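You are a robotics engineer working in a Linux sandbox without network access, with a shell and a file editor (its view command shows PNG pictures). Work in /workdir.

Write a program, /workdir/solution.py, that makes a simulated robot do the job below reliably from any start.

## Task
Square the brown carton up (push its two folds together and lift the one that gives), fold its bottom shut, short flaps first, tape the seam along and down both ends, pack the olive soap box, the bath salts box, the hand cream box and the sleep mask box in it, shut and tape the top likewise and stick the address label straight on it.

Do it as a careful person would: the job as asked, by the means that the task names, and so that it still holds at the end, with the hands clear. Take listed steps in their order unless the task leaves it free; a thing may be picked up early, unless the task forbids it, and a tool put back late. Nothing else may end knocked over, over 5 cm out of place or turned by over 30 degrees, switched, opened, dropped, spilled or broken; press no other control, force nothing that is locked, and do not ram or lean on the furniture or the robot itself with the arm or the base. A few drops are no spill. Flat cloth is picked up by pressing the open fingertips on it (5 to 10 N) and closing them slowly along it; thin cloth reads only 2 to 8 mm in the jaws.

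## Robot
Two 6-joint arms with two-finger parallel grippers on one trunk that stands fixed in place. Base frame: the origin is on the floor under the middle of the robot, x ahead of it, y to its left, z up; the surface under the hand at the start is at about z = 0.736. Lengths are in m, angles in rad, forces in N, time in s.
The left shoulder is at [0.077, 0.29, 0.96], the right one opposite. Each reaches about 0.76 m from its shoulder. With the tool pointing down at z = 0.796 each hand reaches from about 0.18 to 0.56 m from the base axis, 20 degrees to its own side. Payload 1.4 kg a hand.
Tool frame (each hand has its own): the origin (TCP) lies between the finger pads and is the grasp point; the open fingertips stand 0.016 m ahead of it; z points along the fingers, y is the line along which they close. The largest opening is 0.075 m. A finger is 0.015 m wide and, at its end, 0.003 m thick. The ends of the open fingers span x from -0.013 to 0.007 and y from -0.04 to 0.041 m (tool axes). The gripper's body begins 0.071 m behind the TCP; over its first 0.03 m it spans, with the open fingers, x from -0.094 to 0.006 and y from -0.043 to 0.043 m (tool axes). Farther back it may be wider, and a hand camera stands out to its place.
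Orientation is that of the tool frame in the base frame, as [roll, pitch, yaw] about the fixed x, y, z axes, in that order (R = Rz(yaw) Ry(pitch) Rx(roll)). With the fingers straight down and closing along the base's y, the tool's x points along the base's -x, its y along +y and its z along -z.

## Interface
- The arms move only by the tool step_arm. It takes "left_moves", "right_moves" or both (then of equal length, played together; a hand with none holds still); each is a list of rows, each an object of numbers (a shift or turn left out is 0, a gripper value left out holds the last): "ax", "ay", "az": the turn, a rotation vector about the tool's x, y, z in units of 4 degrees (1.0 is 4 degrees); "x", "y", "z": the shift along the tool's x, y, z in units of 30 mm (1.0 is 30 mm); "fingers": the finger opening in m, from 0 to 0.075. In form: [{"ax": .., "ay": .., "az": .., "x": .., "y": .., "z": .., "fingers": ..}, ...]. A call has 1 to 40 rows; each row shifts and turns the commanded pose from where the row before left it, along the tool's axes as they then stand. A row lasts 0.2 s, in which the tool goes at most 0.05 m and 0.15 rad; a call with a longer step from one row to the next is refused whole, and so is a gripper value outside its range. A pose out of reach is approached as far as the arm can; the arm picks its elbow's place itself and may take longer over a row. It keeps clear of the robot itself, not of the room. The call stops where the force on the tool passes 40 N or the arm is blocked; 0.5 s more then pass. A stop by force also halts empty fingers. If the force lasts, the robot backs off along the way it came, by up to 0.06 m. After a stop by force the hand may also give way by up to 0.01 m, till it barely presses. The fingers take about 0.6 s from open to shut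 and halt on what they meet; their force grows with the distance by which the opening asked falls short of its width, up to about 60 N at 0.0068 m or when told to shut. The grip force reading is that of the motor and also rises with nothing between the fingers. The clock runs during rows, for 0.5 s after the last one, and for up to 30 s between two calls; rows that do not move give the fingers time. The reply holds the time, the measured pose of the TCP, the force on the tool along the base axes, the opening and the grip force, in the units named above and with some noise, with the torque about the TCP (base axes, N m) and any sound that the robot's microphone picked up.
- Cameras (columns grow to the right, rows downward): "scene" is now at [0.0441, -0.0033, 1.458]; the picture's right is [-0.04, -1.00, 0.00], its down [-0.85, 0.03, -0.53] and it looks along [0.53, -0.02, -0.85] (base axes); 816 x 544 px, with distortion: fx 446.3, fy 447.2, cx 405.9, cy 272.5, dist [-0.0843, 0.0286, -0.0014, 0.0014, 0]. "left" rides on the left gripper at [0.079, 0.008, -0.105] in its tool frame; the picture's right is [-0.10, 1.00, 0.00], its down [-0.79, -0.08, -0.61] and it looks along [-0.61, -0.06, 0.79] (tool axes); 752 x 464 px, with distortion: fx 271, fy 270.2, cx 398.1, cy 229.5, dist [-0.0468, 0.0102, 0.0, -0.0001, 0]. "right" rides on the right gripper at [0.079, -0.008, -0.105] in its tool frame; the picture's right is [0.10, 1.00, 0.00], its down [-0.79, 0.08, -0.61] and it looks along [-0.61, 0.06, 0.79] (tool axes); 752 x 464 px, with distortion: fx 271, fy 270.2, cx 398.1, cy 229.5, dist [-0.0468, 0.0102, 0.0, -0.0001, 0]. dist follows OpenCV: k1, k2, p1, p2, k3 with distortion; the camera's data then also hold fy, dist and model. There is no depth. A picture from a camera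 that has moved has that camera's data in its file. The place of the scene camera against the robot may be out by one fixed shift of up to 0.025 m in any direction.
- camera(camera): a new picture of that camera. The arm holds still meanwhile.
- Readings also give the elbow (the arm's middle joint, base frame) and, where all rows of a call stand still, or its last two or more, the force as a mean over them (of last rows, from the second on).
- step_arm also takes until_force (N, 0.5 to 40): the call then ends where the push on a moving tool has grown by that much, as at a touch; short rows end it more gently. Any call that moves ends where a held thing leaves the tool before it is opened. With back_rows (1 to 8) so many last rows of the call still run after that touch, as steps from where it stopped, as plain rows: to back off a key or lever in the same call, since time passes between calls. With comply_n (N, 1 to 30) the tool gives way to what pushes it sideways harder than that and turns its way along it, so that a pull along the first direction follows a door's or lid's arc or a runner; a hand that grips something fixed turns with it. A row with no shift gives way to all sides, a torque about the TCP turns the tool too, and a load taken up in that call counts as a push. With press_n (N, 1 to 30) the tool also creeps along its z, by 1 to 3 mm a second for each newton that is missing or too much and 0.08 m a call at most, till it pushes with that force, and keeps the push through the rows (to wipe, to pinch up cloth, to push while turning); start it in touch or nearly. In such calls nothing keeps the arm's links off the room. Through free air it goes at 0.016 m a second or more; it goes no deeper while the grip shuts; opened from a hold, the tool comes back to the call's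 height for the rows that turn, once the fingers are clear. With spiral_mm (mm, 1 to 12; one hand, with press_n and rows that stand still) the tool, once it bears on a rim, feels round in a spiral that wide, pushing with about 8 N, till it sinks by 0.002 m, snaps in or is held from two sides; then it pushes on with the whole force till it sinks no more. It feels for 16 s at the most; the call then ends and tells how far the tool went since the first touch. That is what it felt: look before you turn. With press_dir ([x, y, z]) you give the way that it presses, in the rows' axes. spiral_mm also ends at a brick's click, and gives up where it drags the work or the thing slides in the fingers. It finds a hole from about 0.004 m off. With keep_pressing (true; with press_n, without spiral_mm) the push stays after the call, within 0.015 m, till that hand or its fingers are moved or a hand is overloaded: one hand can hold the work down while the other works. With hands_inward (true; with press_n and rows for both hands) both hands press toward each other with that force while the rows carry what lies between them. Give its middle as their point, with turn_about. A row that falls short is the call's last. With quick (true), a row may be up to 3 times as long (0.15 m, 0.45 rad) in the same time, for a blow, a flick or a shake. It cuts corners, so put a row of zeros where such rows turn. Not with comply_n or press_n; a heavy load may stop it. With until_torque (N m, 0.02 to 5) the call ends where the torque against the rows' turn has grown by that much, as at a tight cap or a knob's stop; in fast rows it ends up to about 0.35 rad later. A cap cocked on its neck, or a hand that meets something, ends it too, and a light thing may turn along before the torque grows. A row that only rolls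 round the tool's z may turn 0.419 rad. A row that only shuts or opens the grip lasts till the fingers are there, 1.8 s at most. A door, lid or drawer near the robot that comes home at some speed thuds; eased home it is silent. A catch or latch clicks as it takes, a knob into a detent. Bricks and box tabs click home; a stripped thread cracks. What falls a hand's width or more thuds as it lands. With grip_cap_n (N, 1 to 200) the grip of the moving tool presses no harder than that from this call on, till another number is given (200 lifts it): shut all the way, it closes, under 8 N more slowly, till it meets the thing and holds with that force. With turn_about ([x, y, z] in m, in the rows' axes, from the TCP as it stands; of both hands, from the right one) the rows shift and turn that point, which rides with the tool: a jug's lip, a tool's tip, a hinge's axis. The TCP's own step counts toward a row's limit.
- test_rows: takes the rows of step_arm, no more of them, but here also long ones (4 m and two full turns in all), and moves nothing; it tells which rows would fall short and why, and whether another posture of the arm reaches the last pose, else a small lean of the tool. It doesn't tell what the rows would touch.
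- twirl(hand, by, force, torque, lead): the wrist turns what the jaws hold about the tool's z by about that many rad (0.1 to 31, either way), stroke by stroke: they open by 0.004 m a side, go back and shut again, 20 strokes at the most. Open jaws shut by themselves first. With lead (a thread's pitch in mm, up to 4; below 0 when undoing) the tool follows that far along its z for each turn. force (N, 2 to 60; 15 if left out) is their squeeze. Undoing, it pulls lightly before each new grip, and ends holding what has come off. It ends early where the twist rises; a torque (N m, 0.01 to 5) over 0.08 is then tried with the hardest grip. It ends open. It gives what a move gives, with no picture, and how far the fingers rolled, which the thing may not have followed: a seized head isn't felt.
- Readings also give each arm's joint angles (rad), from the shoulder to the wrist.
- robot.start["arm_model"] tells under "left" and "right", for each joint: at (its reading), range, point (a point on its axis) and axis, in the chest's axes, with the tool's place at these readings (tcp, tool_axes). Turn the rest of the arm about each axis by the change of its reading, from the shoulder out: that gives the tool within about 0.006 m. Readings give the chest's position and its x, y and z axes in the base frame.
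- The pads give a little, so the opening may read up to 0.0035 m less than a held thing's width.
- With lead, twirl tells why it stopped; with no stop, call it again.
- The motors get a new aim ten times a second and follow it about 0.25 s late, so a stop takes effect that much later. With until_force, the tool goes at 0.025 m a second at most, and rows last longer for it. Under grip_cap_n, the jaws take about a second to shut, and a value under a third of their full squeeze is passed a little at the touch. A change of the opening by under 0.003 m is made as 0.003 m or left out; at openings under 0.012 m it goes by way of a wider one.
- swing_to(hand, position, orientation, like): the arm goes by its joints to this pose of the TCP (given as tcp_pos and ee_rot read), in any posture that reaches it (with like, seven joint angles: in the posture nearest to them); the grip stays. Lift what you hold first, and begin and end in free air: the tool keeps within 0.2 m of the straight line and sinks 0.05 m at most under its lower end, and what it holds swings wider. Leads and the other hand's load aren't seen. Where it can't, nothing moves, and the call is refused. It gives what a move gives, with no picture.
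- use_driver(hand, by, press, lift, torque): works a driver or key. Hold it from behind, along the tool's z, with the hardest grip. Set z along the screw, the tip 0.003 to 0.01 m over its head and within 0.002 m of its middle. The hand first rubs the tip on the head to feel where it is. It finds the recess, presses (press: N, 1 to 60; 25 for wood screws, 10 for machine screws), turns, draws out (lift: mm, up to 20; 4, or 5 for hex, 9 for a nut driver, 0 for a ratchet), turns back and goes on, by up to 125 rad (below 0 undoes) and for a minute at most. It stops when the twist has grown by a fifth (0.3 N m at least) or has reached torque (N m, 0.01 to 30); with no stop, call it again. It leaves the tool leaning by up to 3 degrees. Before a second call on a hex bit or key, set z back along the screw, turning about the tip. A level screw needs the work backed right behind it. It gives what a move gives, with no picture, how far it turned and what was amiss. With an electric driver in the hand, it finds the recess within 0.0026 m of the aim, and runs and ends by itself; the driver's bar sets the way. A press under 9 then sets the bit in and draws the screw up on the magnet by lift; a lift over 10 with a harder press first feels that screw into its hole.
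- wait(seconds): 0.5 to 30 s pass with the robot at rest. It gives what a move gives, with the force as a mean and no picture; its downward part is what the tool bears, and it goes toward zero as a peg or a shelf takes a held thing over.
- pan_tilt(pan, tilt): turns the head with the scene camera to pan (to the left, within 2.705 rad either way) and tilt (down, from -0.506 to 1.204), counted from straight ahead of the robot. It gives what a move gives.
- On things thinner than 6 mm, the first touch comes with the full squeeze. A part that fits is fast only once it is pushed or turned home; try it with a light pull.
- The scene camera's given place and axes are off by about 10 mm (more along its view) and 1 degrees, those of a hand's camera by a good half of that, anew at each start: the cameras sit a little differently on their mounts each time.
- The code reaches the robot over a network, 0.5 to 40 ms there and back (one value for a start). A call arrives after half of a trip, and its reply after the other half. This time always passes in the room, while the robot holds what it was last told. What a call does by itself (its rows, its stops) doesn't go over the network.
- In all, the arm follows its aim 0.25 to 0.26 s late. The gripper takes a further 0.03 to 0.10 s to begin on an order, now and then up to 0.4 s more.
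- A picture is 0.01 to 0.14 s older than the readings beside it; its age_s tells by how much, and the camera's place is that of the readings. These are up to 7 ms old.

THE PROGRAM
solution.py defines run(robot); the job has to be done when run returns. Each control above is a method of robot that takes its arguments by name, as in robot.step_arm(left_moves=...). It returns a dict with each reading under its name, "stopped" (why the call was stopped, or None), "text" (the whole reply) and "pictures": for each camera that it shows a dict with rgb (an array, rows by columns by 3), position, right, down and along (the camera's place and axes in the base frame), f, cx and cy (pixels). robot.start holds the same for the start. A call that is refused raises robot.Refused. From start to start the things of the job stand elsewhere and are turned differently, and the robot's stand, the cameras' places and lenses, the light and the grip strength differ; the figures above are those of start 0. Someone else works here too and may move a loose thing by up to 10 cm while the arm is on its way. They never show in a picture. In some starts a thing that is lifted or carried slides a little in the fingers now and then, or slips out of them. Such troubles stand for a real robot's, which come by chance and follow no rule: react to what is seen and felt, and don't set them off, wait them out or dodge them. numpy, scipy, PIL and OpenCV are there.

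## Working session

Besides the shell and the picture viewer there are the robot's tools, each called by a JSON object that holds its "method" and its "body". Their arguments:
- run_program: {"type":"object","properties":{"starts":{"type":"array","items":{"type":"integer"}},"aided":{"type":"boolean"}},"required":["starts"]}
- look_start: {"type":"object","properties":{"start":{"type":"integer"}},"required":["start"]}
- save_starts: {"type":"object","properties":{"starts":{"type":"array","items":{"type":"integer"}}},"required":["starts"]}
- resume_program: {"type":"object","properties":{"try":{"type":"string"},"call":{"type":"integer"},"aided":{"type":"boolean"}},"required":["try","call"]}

Start 0 reads:
t: 0.0
left_tcp_pos: [0.3098, 0.1221, 0.9519]
left_ee_rot: [-3.131, 0.002, 3.136]
left_ft_force: [0.0, -0.2, -0.3]
left_moment: [0.0, 0.01, 0.0]
left_grip_width: 0.075
left_grip_force: 0.1
left_joint angles: [0.541, 0.271, 0.0, 1.628, 1.236, 1.562, 0.536]
left_elbow: [0.1379, 0.253, 1.214]
right_tcp_pos: [0.3541, -0.1724, 0.9516]
right_ee_rot: [3.133, -0.002, -3.138]
right_ft_force: [0.1, -0.6, -0.7]
right_moment: [0.02, 0.0, -0.01]
right_grip_width: 0.075
right_grip_force: 0.1
right_joint angles: [0.358, 0.346, 0.0, 1.532, 1.264, 1.562, 0.354]
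right_elbow: [0.162, -0.2622, 1.208]
chest position: [0.0, -0.0, 0.9599]
chest axes: [[1.0, 0.0, 0.0], [0.0, 1.0, 0.0], [0.0, 0.0, 1.0]]
head pan, tilt: [-0.037, 1.012]
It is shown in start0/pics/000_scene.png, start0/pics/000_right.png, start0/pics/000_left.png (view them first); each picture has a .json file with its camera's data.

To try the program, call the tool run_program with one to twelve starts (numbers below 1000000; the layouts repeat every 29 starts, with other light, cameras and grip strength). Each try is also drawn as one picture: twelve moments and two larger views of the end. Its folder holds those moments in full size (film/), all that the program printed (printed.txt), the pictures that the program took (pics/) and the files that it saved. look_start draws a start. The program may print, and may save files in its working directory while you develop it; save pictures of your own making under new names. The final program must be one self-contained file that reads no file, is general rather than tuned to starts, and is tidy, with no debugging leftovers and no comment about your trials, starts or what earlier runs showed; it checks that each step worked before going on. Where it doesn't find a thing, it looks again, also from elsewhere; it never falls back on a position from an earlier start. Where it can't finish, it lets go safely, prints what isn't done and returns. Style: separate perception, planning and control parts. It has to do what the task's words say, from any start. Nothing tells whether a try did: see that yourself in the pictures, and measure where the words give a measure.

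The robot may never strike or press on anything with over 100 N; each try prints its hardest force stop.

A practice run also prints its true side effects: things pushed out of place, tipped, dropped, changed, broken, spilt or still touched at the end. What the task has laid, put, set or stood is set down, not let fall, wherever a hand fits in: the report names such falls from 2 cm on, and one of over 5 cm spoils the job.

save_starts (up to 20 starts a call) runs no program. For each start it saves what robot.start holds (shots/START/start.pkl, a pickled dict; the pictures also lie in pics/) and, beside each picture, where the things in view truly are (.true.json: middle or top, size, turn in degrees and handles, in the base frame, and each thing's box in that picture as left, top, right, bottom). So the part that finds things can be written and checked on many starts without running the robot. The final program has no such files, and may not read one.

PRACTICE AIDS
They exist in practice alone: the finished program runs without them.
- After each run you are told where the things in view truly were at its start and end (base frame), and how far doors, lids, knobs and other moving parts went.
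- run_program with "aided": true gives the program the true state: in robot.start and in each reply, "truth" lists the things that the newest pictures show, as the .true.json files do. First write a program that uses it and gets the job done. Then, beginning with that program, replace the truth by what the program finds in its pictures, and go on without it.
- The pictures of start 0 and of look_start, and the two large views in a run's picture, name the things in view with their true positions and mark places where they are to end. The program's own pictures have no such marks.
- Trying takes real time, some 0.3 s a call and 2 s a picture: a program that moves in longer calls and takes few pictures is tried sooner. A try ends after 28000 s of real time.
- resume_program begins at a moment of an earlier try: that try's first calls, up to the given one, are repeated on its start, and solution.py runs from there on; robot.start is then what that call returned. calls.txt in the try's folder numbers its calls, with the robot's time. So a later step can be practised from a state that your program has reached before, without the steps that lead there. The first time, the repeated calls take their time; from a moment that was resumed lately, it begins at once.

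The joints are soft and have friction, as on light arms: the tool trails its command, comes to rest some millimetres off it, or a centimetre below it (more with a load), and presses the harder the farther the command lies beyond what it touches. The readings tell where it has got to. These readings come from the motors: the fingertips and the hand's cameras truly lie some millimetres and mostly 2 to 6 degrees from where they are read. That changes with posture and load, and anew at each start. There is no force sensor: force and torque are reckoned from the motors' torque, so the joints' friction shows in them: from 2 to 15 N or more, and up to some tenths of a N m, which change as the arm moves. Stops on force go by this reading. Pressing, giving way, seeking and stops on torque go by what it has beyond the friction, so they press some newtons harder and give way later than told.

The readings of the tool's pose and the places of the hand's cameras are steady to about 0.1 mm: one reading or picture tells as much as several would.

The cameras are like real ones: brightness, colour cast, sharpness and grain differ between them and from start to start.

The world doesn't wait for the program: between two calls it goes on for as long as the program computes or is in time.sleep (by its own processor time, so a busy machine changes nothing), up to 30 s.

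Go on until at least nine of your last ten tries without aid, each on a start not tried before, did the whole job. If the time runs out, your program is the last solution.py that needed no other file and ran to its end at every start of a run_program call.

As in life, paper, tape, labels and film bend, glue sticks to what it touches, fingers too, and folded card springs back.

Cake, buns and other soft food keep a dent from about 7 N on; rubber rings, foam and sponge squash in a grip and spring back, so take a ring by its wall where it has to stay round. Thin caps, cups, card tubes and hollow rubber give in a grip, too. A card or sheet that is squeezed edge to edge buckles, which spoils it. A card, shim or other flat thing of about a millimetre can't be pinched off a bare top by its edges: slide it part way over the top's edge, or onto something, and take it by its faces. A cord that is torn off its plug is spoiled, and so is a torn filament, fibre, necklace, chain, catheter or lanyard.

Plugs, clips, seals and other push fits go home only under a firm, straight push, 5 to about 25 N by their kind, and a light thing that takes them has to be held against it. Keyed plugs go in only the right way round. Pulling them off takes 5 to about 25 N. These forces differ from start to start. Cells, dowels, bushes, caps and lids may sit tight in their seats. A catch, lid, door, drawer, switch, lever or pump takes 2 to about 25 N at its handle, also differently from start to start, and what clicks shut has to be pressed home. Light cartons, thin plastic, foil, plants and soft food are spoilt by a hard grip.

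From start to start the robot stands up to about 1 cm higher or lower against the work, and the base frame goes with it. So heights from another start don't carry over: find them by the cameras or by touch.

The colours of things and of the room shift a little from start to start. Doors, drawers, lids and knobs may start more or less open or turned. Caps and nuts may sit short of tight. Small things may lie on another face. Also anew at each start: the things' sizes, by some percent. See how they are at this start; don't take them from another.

```bash
cd /workdir; ls -laR . | head -50; cat start0/pics/*.json; nproc; free -g; python3 -c "import sys; print(sys.version)"; pip list 2>/dev/null
```

```text
.:
total 16
drwxr-xr-x  4 agent agent 4096 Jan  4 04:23 .
drwxr-xr-x 22 root  root  4096 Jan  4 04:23 ..
drwxr-xr-x  2 agent agent 4096 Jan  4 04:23 pics
drwxr-xr-x  3 agent agent 4096 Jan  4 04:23 start0

./pics:
total 8
drwxr-xr-x 2 agent agent 4096 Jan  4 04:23 .
drwxr-xr-x 4 agent agent 4096 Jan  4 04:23 ..

./start0:
total 12
drwxr-xr-x 3 agent agent 4096 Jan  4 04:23 .
drwxr-xr-x 4 agent agent 4096 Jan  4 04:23 ..
drwxr-xr-x 2 agent agent 4096 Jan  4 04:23 pics

./start0/pics:
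total 1588
drwxr-xr-x 2 agent agent   4096 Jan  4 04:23 .
drwxr-xr-x 3 agent agent   4096 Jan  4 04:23 ..
-rw-r--r-- 1 agent agent    274 Jan  1  1970 000_left.json
-rw-r--r-- 1 agent agent 550066 Jan  1  1970 000_left.png
-rw-r--r-- 1 agent agent    272 Jan  1  1970 000_right.json
-rw-r--r-- 1 agent agent 458723 Jan  1  1970 000_right.png
-rw-r--r-- 1 agent agent    277 Jan  1  1970 000_scene.json
-rw-r--r-- 1 agent agent 591949 Jan  1  1970 000_scene.png
{"position": [0.2304, 0.1314, 1.0545], "right": [0.1049, 0.9944, -0.0094], "down": [0.785, -0.077, 0.6147], "along": [0.6105, -0.0718, -0.7887], "f": 271.0, "cx": 398.1, "cy": 229.5, "fy": 270.2, "dist": [-0.0468, 0.0102, 0.0, -0.0001, 0], "model": "radial", "age_s": 0.049}{"position": [0.276, -0.181, 1.0562], "right": [-0.0984, 0.9951, 0.0093], "down": [0.7877, 0.0721, 0.6119], "along": [0.6082, 0.0676, -0.791], "f": 271.0, "cx": 398.1, "cy": 229.5, "fy": 270.2, "dist": [-0.0468, 0.0102, 0.0, -0.0001, 0], "model": "radial", "age_s": 0.024}{"position": [0.0441, -0.0033, 1.458], "right": [-0.0365, -0.9993, 0.0], "down": [-0.8474, 0.031, -0.5301], "along": [0.5297, -0.0194, -0.8479], "f": 446.3, "cx": 405.9, "cy": 272.5, "fy": 447.2, "dist": [-0.0843, 0.0286, -0.0014, 0.0014, 0], "model": "radial", "age_s": 0.042}2
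               total        used        free      shared  buff/cache   available
Mem:               3           0           3           0           0           3
Swap:              0           0           0
3.13.15 (main, Aug  5 2026, 12:25:43) [GCC 15.3.0]
```

View /workdir/start0/pics/000_scene.png

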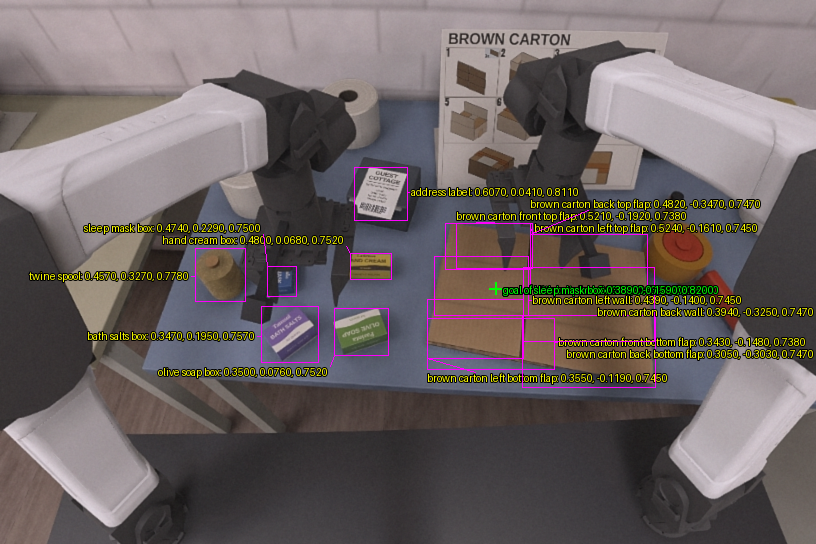

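View /workdir/start0/pics/000_left.png

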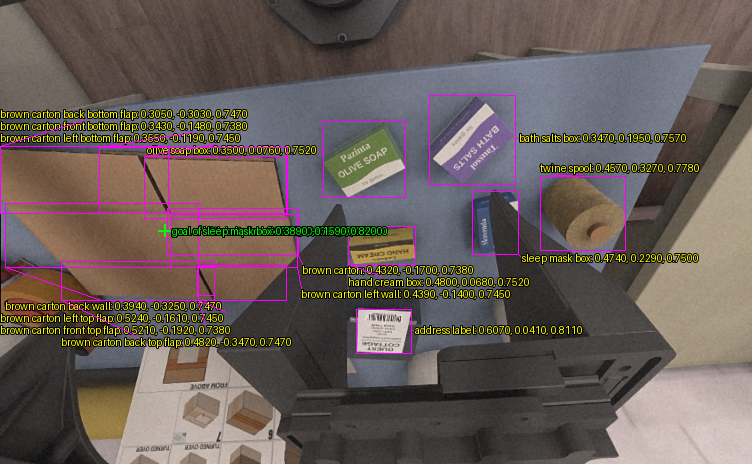

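View /workdir/start0/pics/000_right.png

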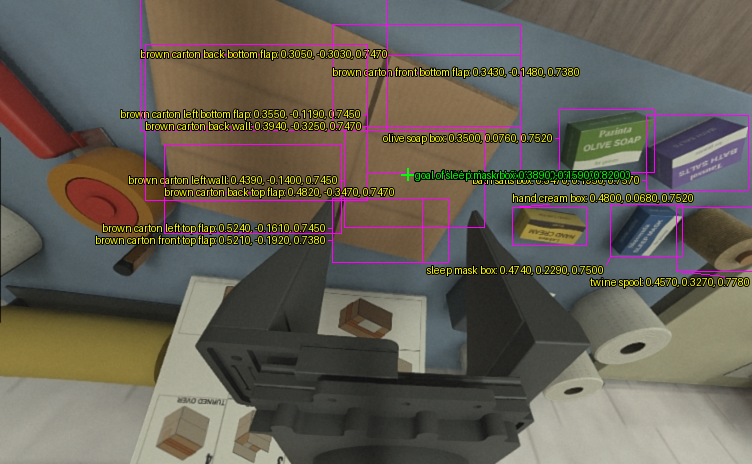

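{"method": "save_starts", "body": {"starts": [0,1,2,3,4,5,6,7,8,9,10,11,12,13,14,15,16,17,18,19]}}

```text
shots/0: start.pkl, pics/000_scene.true.json, pics/000_right.true.json, pics/000_left.true.json
shots/1: start.pkl, pics/000_scene.true.json, pics/000_right.true.json, pics/000_left.true.json
shots/2: start.pkl, pics/000_scene.true.json, pics/000_right.true.json, pics/000_left.true.json
shots/3: start.pkl, pics/000_scene.true.json, pics/000_right.true.json, pics/000_left.true.json
shots/4: start.pkl, pics/000_scene.true.json, pics/000_right.true.json, pics/000_left.true.json
shots/5: start.pkl, pics/000_scene.true.json, pics/000_right.true.json, pics/000_left.true.json
shots/6: start.pkl, pics/000_scene.true.json, pics/000_right.true.json, pics/000_left.true.json
shots/7: start.pkl, pics/000_scene.true.json, pics/000_right.true.json, pics/000_left.true.json
shots/8: start.pkl, pics/000_scene.true.json, pics/000_right.true.json, pics/000_left.true.json
shots/9: start.pkl, pics/000_scene.true.json, pics/000_right.true.json, pics/000_left.true.json
shots/10: start.pkl, pics/000_scene.true.json, pics/000_right.true.json, pics/000_left.true.json
shots/11: start.pkl, pics/000_scene.true.json, pics/000_right.true.json, pics/000_left.true.json
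shots/12: start.pkl, pics/000_scene.true.json, pics/000_right.true.json, pics/000_left.true.json
shots/13: start.pkl, pics/000_scene.true.json, pics/000_right.true.json, pics/000_left.true.json
shots/14: start.pkl, pics/000_scene.true.json, pics/000_right.true.json, pics/000_left.true.json
shots/15: start.pkl, pics/000_scene.true.json, pics/000_right.true.json, pics/000_left.true.json
shots/16: start.pkl, pics/000_scene.true.json, pics/000_right.true.json, pics/000_left.true.json
shots/17: start.pkl, pics/000_scene.true.json, pics/000_right.true.json, pics/000_left.true.json
shots/18: start.pkl, pics/000_scene.true.json, pics/000_right.true.json, pics/000_left.true.json
shots/19: start.pkl, pics/000_scene.true.json, pics/000_right.true.json, pics/000_left.true.json
```

```bash
cd /workdir; python3 -c "
import numpy, scipy, PIL, cv2
print(numpy.__version__, scipy.__version__, PIL.__version__, cv2.__version__)
"; python3 -c "help('modules')" 2>/dev/null | head -120
```

```text
2.3.5 1.16.1 12.3.0 4.12.0

Please wait a moment while I gather a list of all available modules...

OpenGL              _stat               fcntl               readline
PIL                 _statistics         filecmp             reprlib
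__future__          _string             fileinput           resource
__hello__           _strptime           fnmatch             rlcompleter
__phello__          _struct             fractions           robot_link
_abc                _suggestions        fsspec              runpy
_aix_support        _symtable           ftplib              sched
_android_support    _sysconfig          functools           scipy
_apple_support      _sysconfigdata__linux_x86_64-linux-gnu gc                  secrets
_ast                _testbuffer         genericpath         select
_asyncio            _testcapi           getopt              selectors
_bisect             _testclinic         getpass             shelve
_blake2             _testclinic_limited gettext             shlex
_bz2                _testexternalinspection glfw                shutil
_codecs             _testimportmultiple glob                signal
_codecs_cn          _testinternalcapi   graphlib            site
_codecs_hk          _testlimitedcapi    grp                 smtplib
_codecs_iso2022     _testmultiphase     gzip                socket
_codecs_jp          _testsinglephase    hashlib             socketserver
_codecs_kr          _thread             heapq               sqlite3
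_codecs_tw          _threading_local    hmac                sre_compile
_collections        _tokenize           html                sre_constants
_collections_abc    _tracemalloc        http                sre_parse
_colorize           _typing             idlelib             ssl
_compat_pickle      _uuid               imaplib             stat
_compression        _warnings           importlib           statistics
_contextvars        _weakref            importlib_resources string
_csv                _weakrefset         inspect             stringprep
_ctypes             _xxtestfuzz         io                  struct
_ctypes_test        _zoneinfo           ipaddress           subprocess
_curses             abc                 itertools           symtable
_curses_panel       absl                json                sys
_datetime           antigravity         keyword             sysconfig
_dbm                argparse            linecache           syslog
_decimal            array               locale              tabnanny
_elementtree        ast                 logging             tarfile
_functools          asyncio             lzma                tempfile
_gdbm               atexit              mailbox             termios
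_hashlib            base64              marshal             test
_heapq              bdb                 math                textwrap
_imp                binascii            mimetypes           this
_interpchannels     bisect              mmap                threading
_interpqueues       builtins            modulefinder        time
_interpreters       bz2                 mujoco              timeit
_io                 cProfile            multiprocessing     tkinter
_ios_support        calendar            netrc               token
_json               cmath               ntpath              tokenize
_locale             cmd                 nturl2path          tomllib
_lsprof             code                numbers             trace
_lzma               codecs              numpy               traceback
_markupbase         codeop              opcode              tracemalloc
_md5                collections         operator            tty
_multibytecodec     colorsys            optparse            turtle
_multiprocessing    compileall          os                  turtledemo
_opcode             concurrent          pathlib             types
_opcode_metadata    configparser        pdb                 typing
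_operator           contextlib          pickle              typing_extensions
_osx_support        contextvars         pickletools         unicodedata
_pickle             copy                pkgutil             unittest
_posixshmem         copyreg             platform            urllib
_posixsubprocess    csv                 plistlib            uuid
_py_abc             ctypes              poplib              venv
_pydatetime         curses              posix               warnings
_pydecimal          cv2                 posixpath           wave
_pyio               dataclasses         pprint              weakref
_pylong             datetime            profile             webbrowser
_pyrepl             dbm                 pstats              wsgiref
_queue              decimal             pty                 xml
_random             difflib             pwd                 xmlrpc
_sha1               dis                 py_compile          xxlimited
_sha2               doctest             pyclbr              xxlimited_35
_sha3               email               pydoc               xxsubtype
_signal             encodings           pydoc_data          zipapp
_sitebuiltins       ensurepip           pyexpat             zipfile
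_socket             enum                queue               zipimport
_sqlite3            errno               quopri              zipp
_sre                etils               random              zlib
_ssl                faulthandler        re                  zoneinfo

Enter any module name to get more help.  Or, type "modules spam" to search
for modules whose name or summary contain the string "spam".
```

```bash
cd /workdir; ls -R shots/0; python3 -c "
import json
for n in ['scene','left','right']:
    d=json.load(open('shots/0/pics/000_%s.true.json'%n))
    print(n)
    for x in (d if isinstance(d,list) else d.items()): print('  ',x)
"
python3 -c "
import pickle,numpy as np
d=pickle.load(open('shots/0/start.pkl','rb'))
for k,v in d.items():
    if k=='pictures':
        for c,p in v.items(): print(c,{kk:(vv if kk!='rgb' else vv.shape) for kk,vv in p.items()})
    else: print(k,':',v)
"
```

```text
shots/0:
pics
start.pkl

shots/0/pics:
000_left.json
000_left.png
000_left.true.json
000_right.json
000_right.png
000_right.true.json
000_scene.json
000_scene.png
000_scene.true.json
scene
   ('time_s', 0.0)
   ('things', [{'name': 'brown carton', 'centre': [0.432, -0.17, 0.738], 'size': [0.22, 0.101, 0.004], 'yaw': -104.0, 'tilt': 0, 'foot_top_z': [0.736, 0.74]}, {'name': 'olive soap box', 'centre': [0.35, 0.076, 0.752], 'size': [0.079, 0.05, 0.031], 'yaw': 108.0, 'tilt': 0, 'foot_top_z': [0.736, 0.768], 'box': [334, 308, 388, 355]}, {'name': 'brown carton inside', 'top': [0.389, -0.159, 0.82], 'size': [0.208, 0.148], 'yaw': -104.0}, {'name': 'bath salts box', 'centre': [0.347, 0.195, 0.757], 'size': [0.073, 0.047, 0.042], 'yaw': -50.0, 'tilt': 0, 'foot_top_z': [0.736, 0.778], 'box': [261, 306, 318, 362]}, {'name': 'hand cream box', 'centre': [0.48, 0.068, 0.752], 'size':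 [0.089, 0.036, 0.031], 'yaw': -93.0, 'tilt': 0, 'foot_top_z': [0.736, 0.768], 'box': [350, 253, 391, 279]}, {'name': 'sleep mask box', 'centre': [0.474, 0.229, 0.75], 'size': [0.079, 0.052, 0.027], 'yaw': -176.0, 'tilt': 0, 'foot_top_z': [0.736, 0.763], 'box': [267, 266, 296, 296]}, {'name': 'address label', 'centre': [0.607, 0.041, 0.811], 'size': [0.076, 0.114, 0.0], 'yaw': -107.0, 'tilt': 0, 'foot_top_z': [0.811, 0.812], 'box': [354, 167, 407, 220]}, {'name': 'brown carton left bottom flap', 'centre': [0.355, -0.119, 0.745], 'handles': [[0.317, -0.136, 0.745]], 'moves': 'turns', 'axis': [-0.24, -0.97, 0.03], 'pivot': [0.394, -0.129, 0.745], 'now': 0.0, 'shut_open': [90.0, 0.0], 'box': [427, 299, 523, 358]}, {'name': 'brown carton front bottom flap', 'centre': [0.343, -0.148, 0.738], 'handles': [[0.321, -0.105, 0.738]], 'moves': 'turns', 'axis': [0.24, 0.97, 0.0], 'pivot': [0.383, -0.157, 0.738], 'now': 0.0, 'shut_open': [90.0, 0.0], 'box': [427, 318, 554, 369]}, {'name': 'brown carton left wall', 'centre': [0.439, -0.14, 0.745], 'moves': 'turns', 'axis': [-0.97, 0.24, 0.0], 'pivot': [0.42, -0.218, 0.746], 'now': 2.0, 'shut_open': [90.0, 0.0], 'box': [434, 256, 528, 315]}, {'name': 'brown carton back bottom flap', 'centre': [0.305, -0.303, 0.747], 'handles': [[0.265, -0.33, 0.747]], 'moves': 'turns', 'axis': [-0.24, -0.97, 0.0], 'pivot': [0.344, -0.313, 0.747], 'now': 0.0, 'shut_open': [90.0, 0.0], 'box': [522, 315, 655, 387]}, {'name': 'brown carton back wall', 'centre': [0.394, -0.325, 0.747], 'moves': 'turns', 'axis': [-0.97, 0.24, 0.0], 'pivot': [0.367, -0.432, 0.745], 'now': 178.0, 'shut_open': [90.0, 0.0], 'box': [523, 267, 654, 341]}, {'name': 'brown carton left top flap', 'centre': [0.524, -0.161, 0.745], 'handles': [[0.556, -0.169, 0.745]], 'moves': 'turns',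 'axis': [0.24, 0.97, -0.03], 'pivot': [0.485, -0.152, 0.745], 'now': 0.0, 'shut_open': [90.0, 0.0], 'box': [445, 223, 530, 269]}, {'name': 'brown carton front top flap', 'centre': [0.521, -0.192, 0.738], 'handles': [[0.552, -0.199, 0.738]], 'moves': 'turns', 'axis': [-0.24, -0.97, 0.0], 'pivot': [0.481, -0.182, 0.738], 'now': 0.0, 'shut_open': [90.0, 0.0], 'box': [456, 223, 532, 268]}, {'name': 'brown carton back top flap', 'centre': [0.482, -0.347, 0.747], 'handles': [[0.514, -0.355, 0.747]], 'moves': 'turns', 'axis': [0.24, 0.97, 0.0], 'pivot': [0.443, -0.337, 0.747], 'now': 0.0, 'shut_open': [90.0, 0.0], 'box': [530, 234, 647, 289]}, {'name': 'twine spool', 'centre': [0.457, 0.327, 0.778], 'size': [0.064, 0.064, 0.084], 'yaw': -95.0, 'tilt': 0, 'foot_top_z': [0.736, 0.82], 'box': [195, 248, 245, 301]}])
left
   ('time_s', 0.0)
   ('things', [{'name': 'brown carton', 'centre': [0.432, -0.17, 0.738], 'size': [0.22, 0.101, 0.004], 'yaw': -104.0, 'tilt': 0, 'foot_top_z': [0.736, 0.74], 'box': [167, 208, 298, 255]}, {'name': 'olive soap box', 'centre': [0.35, 0.076, 0.752], 'size': [0.079, 0.05, 0.031], 'yaw': 108.0, 'tilt': 0, 'foot_top_z': [0.736, 0.768], 'box': [323, 121, 405, 197]}, {'name': 'brown carton inside', 'top': [0.389, -0.159, 0.82], 'size': [0.208, 0.148], 'yaw': -104.0}, {'name': 'bath salts box', 'centre': [0.347, 0.195, 0.757], 'size': [0.073, 0.047, 0.042], 'yaw': -50.0, 'tilt': 0, 'foot_top_z': [0.736, 0.778], 'box': [429, 95, 515, 184]}, {'name': 'hand cream box', 'centre': [0.48, 0.068, 0.752], 'size': [0.089, 0.036, 0.031], 'yaw': -93.0, 'tilt': 0, 'foot_top_z': [0.736, 0.768], 'box': [348, 226, 415, 264]}, {'name': 'sleep mask box', 'centre': [0.474, 0.229, 0.75], 'size': [0.079, 0.052, 0.027], 'yaw': -176.0, 'tilt': 0, 'foot_top_z': [0.736, 0.763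], 'box': [472, 191, 518, 254]}, {'name': 'address label', 'centre': [0.607, 0.041, 0.811], 'size': [0.076, 0.114, 0.0], 'yaw': -107.0, 'tilt': 0, 'foot_top_z': [0.811, 0.812], 'box': [356, 309, 411, 353]}, {'name': 'brown carton left bottom flap', 'centre': [0.355, -0.119, 0.745], 'handles': [[0.317, -0.136, 0.745]], 'moves': 'turns', 'axis': [-0.24, -0.97, 0.03], 'pivot': [0.394, -0.129, 0.745], 'now': 0.0, 'shut_open': [90.0, 0.0], 'box': [144, 156, 286, 218]}, {'name': 'brown carton front bottom flap', 'centre': [0.343, -0.148, 0.738], 'handles': [[0.321, -0.105, 0.738]], 'moves': 'turns', 'axis': [0.24, 0.97, 0.0], 'pivot': [0.383, -0.157, 0.738], 'now': 0.0, 'shut_open': [90.0, 0.0], 'box': [99, 147, 287, 213]}, {'name': 'brown carton left wall', 'centre': [0.439, -0.14, 0.745], 'moves': 'turns', 'axis': [-0.97, 0.24, 0.0], 'pivot': [0.42, -0.218, 0.746], 'now': 2.0, 'shut_open': [90.0, 0.0], 'box': [171, 214, 297, 267]}, {'name': 'brown carton back bottom flap', 'centre': [0.305, -0.303, 0.747], 'handles': [[0.265, -0.33, 0.747]], 'moves': 'turns', 'axis': [-0.24, -0.97, 0.0], 'pivot': [0.344, -0.313, 0.747], 'now': 0.0, 'shut_open': [90.0, 0.0], 'box': [0, 146, 168, 213]}, {'name': 'brown carton back wall', 'centre': [0.394, -0.325, 0.747], 'moves': 'turns', 'axis': [-0.97, 0.24, 0.0], 'pivot': [0.367, -0.432, 0.745], 'now': 178.0, 'shut_open': [90.0, 0.0], 'box': [5, 203, 198, 267]}, {'name': 'brown carton left top flap', 'centre': [0.524, -0.161, 0.745], 'handles': [[0.556, -0.169, 0.745]], 'moves': 'turns', 'axis': [0.24, 0.97, -0.03], 'pivot': [0.485, -0.152, 0.745], 'now': 0.0, 'shut_open': [90.0, 0.0], 'box': [198, 265, 286, 300]}, {'name': 'brown carton front top flap', 'centre': [0.521, -0.192, 0.738], 'handles': [[0.552, -0.199, 0.738]], 'moves': 'turns',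 'axis': [-0.24, -0.97, 0.0], 'pivot': [0.481, -0.182, 0.738], 'now': 0.0, 'shut_open': [90.0, 0.0], 'box': [197, 266, 214, 295]}, {'name': 'brown carton back top flap', 'centre': [0.482, -0.347, 0.747], 'handles': [[0.514, -0.355, 0.747]], 'moves': 'turns', 'axis': [0.24, 0.97, 0.0], 'pivot': [0.443, -0.337, 0.747], 'now': 0.0, 'shut_open': [90.0, 0.0], 'box': [61, 261, 214, 300]}, {'name': 'twine spool', 'centre': [0.457, 0.327, 0.778], 'size': [0.064, 0.064, 0.084], 'yaw': -95.0, 'tilt': 0, 'foot_top_z': [0.736, 0.82], 'box': [540, 176, 625, 250]}])
right
   ('time_s', 0.0)
   ('things', [{'name': 'brown carton', 'centre': [0.432, -0.17, 0.738], 'size': [0.22, 0.101, 0.004], 'yaw': -104.0, 'tilt': 0, 'foot_top_z': [0.736, 0.74]}, {'name': 'olive soap box', 'centre': [0.35, 0.076, 0.752], 'size': [0.079, 0.05, 0.031], 'yaw': 108.0, 'tilt': 0, 'foot_top_z': [0.736, 0.768], 'box': [559, 109, 654, 172]}, {'name': 'brown carton inside', 'top': [0.389, -0.159, 0.82], 'size': [0.208, 0.148], 'yaw': -104.0}, {'name': 'bath salts box', 'centre': [0.347, 0.195, 0.757], 'size': [0.073, 0.047, 0.042], 'yaw': -50.0, 'tilt': 0, 'foot_top_z': [0.736, 0.778], 'box': [646, 115, 748, 190]}, {'name': 'hand cream box', 'centre': [0.48, 0.068, 0.752], 'size': [0.089, 0.036, 0.031], 'yaw': -93.0, 'tilt': 0, 'foot_top_z': [0.736, 0.768], 'box': [512, 207, 586, 245]}, {'name': 'sleep mask box', 'centre': [0.474, 0.229, 0.75], 'size': [0.079, 0.052, 0.027], 'yaw': -176.0, 'tilt': 0, 'foot_top_z': [0.736, 0.763], 'box': [610, 204, 682, 256]}, {'name': 'address label', 'centre': [0.607, 0.041, 0.811], 'size': [0.076, 0.114, 0.0], 'yaw': -107.0, 'tilt': 0, 'foot_top_z': [0.811, 0.812]}, {'name': 'brown carton left bottom flap', 'centre': [0.355, -0.119, 0.745], 'handles': [[0.317, -0.136, 0.745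]], 'moves': 'turns', 'axis': [-0.24, -0.97, 0.03], 'pivot': [0.394, -0.129, 0.745], 'now': 0.0, 'shut_open': [90.0, 0.0], 'box': [367, 55, 520, 173]}, {'name': 'brown carton front bottom flap', 'centre': [0.343, -0.148, 0.738], 'handles': [[0.321, -0.105, 0.738]], 'moves': 'turns', 'axis': [0.24, 0.97, 0.0], 'pivot': [0.383, -0.157, 0.738], 'now': 0.0, 'shut_open': [90.0, 0.0], 'box': [332, 24, 520, 126]}, {'name': 'brown carton left wall', 'centre': [0.439, -0.14, 0.745], 'moves': 'turns', 'axis': [-0.97, 0.24, 0.0], 'pivot': [0.42, -0.218, 0.746], 'now': 2.0, 'shut_open': [90.0, 0.0], 'box': [344, 130, 484, 227]}, {'name': 'brown carton back bottom flap', 'centre': [0.305, -0.303, 0.747], 'handles': [[0.265, -0.33, 0.747]], 'moves': 'turns', 'axis': [-0.24, -0.97, 0.0], 'pivot': [0.344, -0.313, 0.747], 'now': 0.0, 'shut_open': [90.0, 0.0], 'box': [140, -18, 387, 130]}, {'name': 'brown carton back wall', 'centre': [0.394, -0.325, 0.747], 'moves': 'turns', 'axis': [-0.97, 0.24, 0.0], 'pivot': [0.367, -0.432, 0.745], 'now': 178.0, 'shut_open': [90.0, 0.0], 'box': [145, 44, 367, 200]}, {'name': 'brown carton left top flap', 'centre': [0.524, -0.161, 0.745], 'handles': [[0.556, -0.169, 0.745]], 'moves': 'turns', 'axis': [0.24, 0.97, -0.03], 'pivot': [0.485, -0.152, 0.745], 'now': 0.0, 'shut_open': [90.0, 0.0], 'box': [332, 198, 448, 262]}, {'name': 'brown carton front top flap', 'centre': [0.521, -0.192, 0.738], 'handles': [[0.552, -0.199, 0.738]], 'moves': 'turns', 'axis': [-0.24, -0.97, 0.0], 'pivot': [0.481, -0.182, 0.738], 'now': 0.0, 'shut_open': [90.0, 0.0], 'box': [332, 198, 422, 262]}, {'name': 'brown carton back top flap', 'centre': [0.482, -0.347, 0.747], 'handles': [[0.514, -0.355, 0.747]], 'moves': 'turns', 'axis': [0.24, 0.97, 0.0], 'pivot': [0.443, -0.337, 0.747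], 'now': 0.0, 'shut_open': [90.0, 0.0], 'box': [164, 144, 341, 233]}, {'name': 'twine spool', 'centre': [0.457, 0.327, 0.778], 'size': [0.064, 0.064, 0.084], 'yaw': -95.0, 'tilt': 0, 'foot_top_z': [0.736, 0.82], 'box': [676, 207, 773, 271]}])
stopped : None
text : t: 0.0
left_tcp_pos: [0.3098, 0.1221, 0.9519]
left_ee_rot: [-3.131, 0.002, 3.136]
left_ft_force: [0.0, -0.2, -0.3]
left_moment: [0.0, 0.01, 0.0]
left_grip_width: 0.075
left_grip_force: 0.1
left_joint angles: [0.541, 0.271, 0.0, 1.628, 1.236, 1.562, 0.536]
left_elbow: [0.1379, 0.253, 1.214]
right_tcp_pos: [0.3541, -0.1724, 0.9516]
right_ee_rot: [3.133, -0.002, -3.138]
right_ft_force: [0.1, -0.6, -0.7]
right_moment: [0.02, 0.0, -0.01]
right_grip_width: 0.075
right_grip_force: 0.1
right_joint angles: [0.358, 0.346, 0.0, 1.532, 1.264, 1.562, 0.354]
right_elbow: [0.162, -0.2622, 1.208]
chest position: [0.0, -0.0, 0.9599]
chest axes: [[1.0, 0.0, 0.0], [0.0, 1.0, 0.0], [0.0, 0.0, 1.0]]
head pan, tilt: [-0.037, 1.012]
t : 0.0
left_tcp_pos : [0.3098, 0.1221, 0.9519]
left_ee_rot : [-3.131, 0.002, 3.136]
left_ft_force : [0.0, -0.2, -0.3]
left_moment : [0.0, 0.01, 0.0]
left_grip_width : 0.075
left_grip_force : 0.1
left_joint angles : [0.541, 0.271, 0.0, 1.628, 1.236, 1.562, 0.536]
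left_elbow : [0.1379, 0.253, 1.214]
right_tcp_pos : [0.3541, -0.1724, 0.9516]
right_ee_rot : [3.133, -0.002, -3.138]
right_ft_force : [0.1, -0.6, -0.7]
right_moment : [0.02, 0.0, -0.01]
right_grip_width : 0.075
right_grip_force : 0.1
right_joint angles : [0.358, 0.346, 0.0, 1.532, 1.264, 1.562, 0.354]
right_elbow : [0.162, -0.2622, 1.208]
chest position : [0.0, -0.0, 0.9599]
chest axes : [[1.0, 0.0, 0.0], [0.0, 1.0, 0.0], [0.0, 0.0, 1.0]]
head pan, tilt : [-0.037, 1.012]
scene {'position': array([ 0.0441, -0.0033,  1.458 ]), 'right': array([-0.0365, -0.9993,  0.    ]), 'down': array([-0.8474,  0.031 , -0.5301]), 'along': array([ 0.5297, -0.0194, -0.8479]), 'f': 446.3, 'cx': 405.9, 'cy': 272.5, 'fy': 447.2, 'dist': array([-0.0843,  0.0286, -0.0014,  0.0014,  0.    ]), 'model': 'radial', 'age_s': 0.042, 'rgb': (544, 816, 3)}
right {'position': array([ 0.276 , -0.181 ,  1.0562]), 'right': array([-0.0984,  0.9951,  0.0093]), 'down': array([0.7877, 0.0721, 0.6119]), 'along': array([ 0.6082,  0.0676, -0.791 ]), 'f': 271.0, 'cx': 398.1, 'cy': 229.5, 'fy': 270.2, 'dist': array([-0.0468,  0.0102,  0.    , -0.0001,  0.    ]), 'model': 'radial', 'age_s': 0.024, 'rgb': (464, 752, 3)}
left {'position': array([0.2304, 0.1314, 1.0545]), 'right': array([ 0.1049,  0.9944, -0.0094]), 'down': array([ 0.785 , -0.077 ,  0.6147]), 'along': array([ 0.6105, -0.0718, -0.7887]), 'f': 271.0, 'cx': 398.1, 'cy': 229.5, 'fy': 270.2, 'dist': array([-0.0468,  0.0102,  0.    , -0.0001,  0.    ]), 'model': 'radial', 'age_s': 0.049, 'rgb': (464, 752, 3)}
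arm_model : {'left': {'at': [0.54088, 0.2707, 0.0, 1.62857, 1.23534, 1.56259, 0.53634], 'range': [[-2.58309, 3.01942], [-1.53589, 2.05949], [0.0, 0.0], [0.03491, 3.05433], [-1.53589, 1.53589], [0.03491, 3.10669], [-2.05949, 2.05949]], 'point': [[0.06, 0.3, -0.0409], [0.0771, 0.2897, 0.0], [0.0771, 0.2897, 0.0], [0.1376, 0.2533, 0.2544], [0.353, 0.1239, 0.2321], [0.3873, 0.1034, 0.1584], [0.3535, 0.1233, 0.1228]], 'axis': [[0.0, 0.0, -1.0], [0.515, 0.8572, 0.0], [0.0, 0.0, 0.0], [0.515, 0.8572, 0.0], [0.515, 0.8572, 0.0], [0.8572, -0.5149, 0.0069], [-0.0017, 0.0106, 0.9999]], 'slides': [False, False, False, False, False, False, False], 'tcp': [0.3098, 0.1222, -0.0082], 'tool_axes': [[-1.0, 0.0047, -0.0017], [0.0047, 0.9999, -0.0106], [0.0017, -0.0106, -0.9999]]}, 'right': {'at': [0.35744, 0.34505, 0.0, 1.53188, 1.26344, 1.56224, 0.3543], 'range': [[-2.58309, 3.01942], [-1.53589, 2.05949], [0.0, 0.0], [0.03491, 3.05433], [-1.53589, 1.53589], [0.03491, 3.10669], [-2.05949, 2.05949]], 'point': [[0.06, -0.3, -0.0409], [0.0787, -0.293, 0.0], [0.0787, -0.293, 0.0], [0.1624, -0.2617, 0.2484], [0.3981, -0.1736, 0.2318], [0.4352, -0.1598, 0.1578], [0.3982, -0.1733, 0.1225]], 'axis': [[0.0, 0.0, 1.0], [-0.35, 0.9368, 0.0], [0.0, 0.0, 0.0], [-0.35, 0.9368, 0.0], [-0.35, 0.9368, 0.0], [-0.9368, -0.35, -0.0012], [-0.0019, 0.0085, -1.0]], 'slides': [False, False, False, False, False, False, False], 'tcp': [0.3539, -0.1724, -0.0084], 'tool_axes': [[-1.0, -0.0033, 0.0019], [-0.0033, 1.0, 0.0085], [-0.0019, 0.0085, -1.0]]}}
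```

{"method": "save_starts", "body": {"starts": [20,21,22,23,24,25,26,27,28]}}

```text
shots/20: start.pkl, pics/000_scene.true.json, pics/000_right.true.json, pics/000_left.true.json
shots/21: start.pkl, pics/000_scene.true.json, pics/000_right.true.json, pics/000_left.true.json
shots/22: start.pkl, pics/000_scene.true.json, pics/000_right.true.json, pics/000_left.true.json
shots/23: start.pkl, pics/000_scene.true.json, pics/000_right.true.json, pics/000_left.true.json
shots/24: start.pkl, pics/000_scene.true.json, pics/000_right.true.json, pics/000_left.true.json
shots/25: start.pkl, pics/000_scene.true.json, pics/000_right.true.json, pics/000_left.true.json
shots/26: start.pkl, pics/000_scene.true.json, pics/000_right.true.json, pics/000_left.true.json
shots/27: start.pkl, pics/000_scene.true.json, pics/000_right.true.json, pics/000_left.true.json
shots/28: start.pkl, pics/000_scene.true.json, pics/000_right.true.json, pics/000_left.true.json
```

```bash
cd /workdir; mkdir -p tmp; cat > tmp/mont.py <<'E'
import sys,numpy as np,cv2
def mont(files,out,cols=3,scale=1.0,labels=None):
    ims=[cv2.imread(f) if isinstance(f,str) else f for f in files]
    h=max(i.shape[0] for i in ims);w=max(i.shape[1] for i in ims)
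    rows=(len(ims)+cols-1)//cols
    M=np.zeros((rows*h,cols*w,3),np.uint8)
    for k,i in enumerate(ims):
        r,c=divmod(k,cols)
        M[r*h:r*h+i.shape[0],c*w:c*w+i.shape[1]]=i
        if labels: cv2.putText(M,str(labels[k]),(c*w+5,r*h+25),0,0.8,(0,255,255),2)
    if scale!=1: M=cv2.resize(M,None,fx=scale,fy=scale,interpolation=cv2.INTER_AREA)
    cv2.imwrite(out,M)
E
python3 -c "
import sys;sys.path.insert(0,'tmp')
from mont import *
ims=[cv2.imread('shots/%d/pics/000_scene.png'%i)[20:420,100:760] for i in range(0,9)]
mont(ims,'tmp/m0.png',3,1,list(range(9)))
ims=[cv2.imread('shots/%d/pics/000_scene.png'%i)[20:420,100:760] for i in range(9,29)]
mont(ims,'tmp/m1.png',4,0.75,list(range(9,29)))
"
```

```text
(no output)
```

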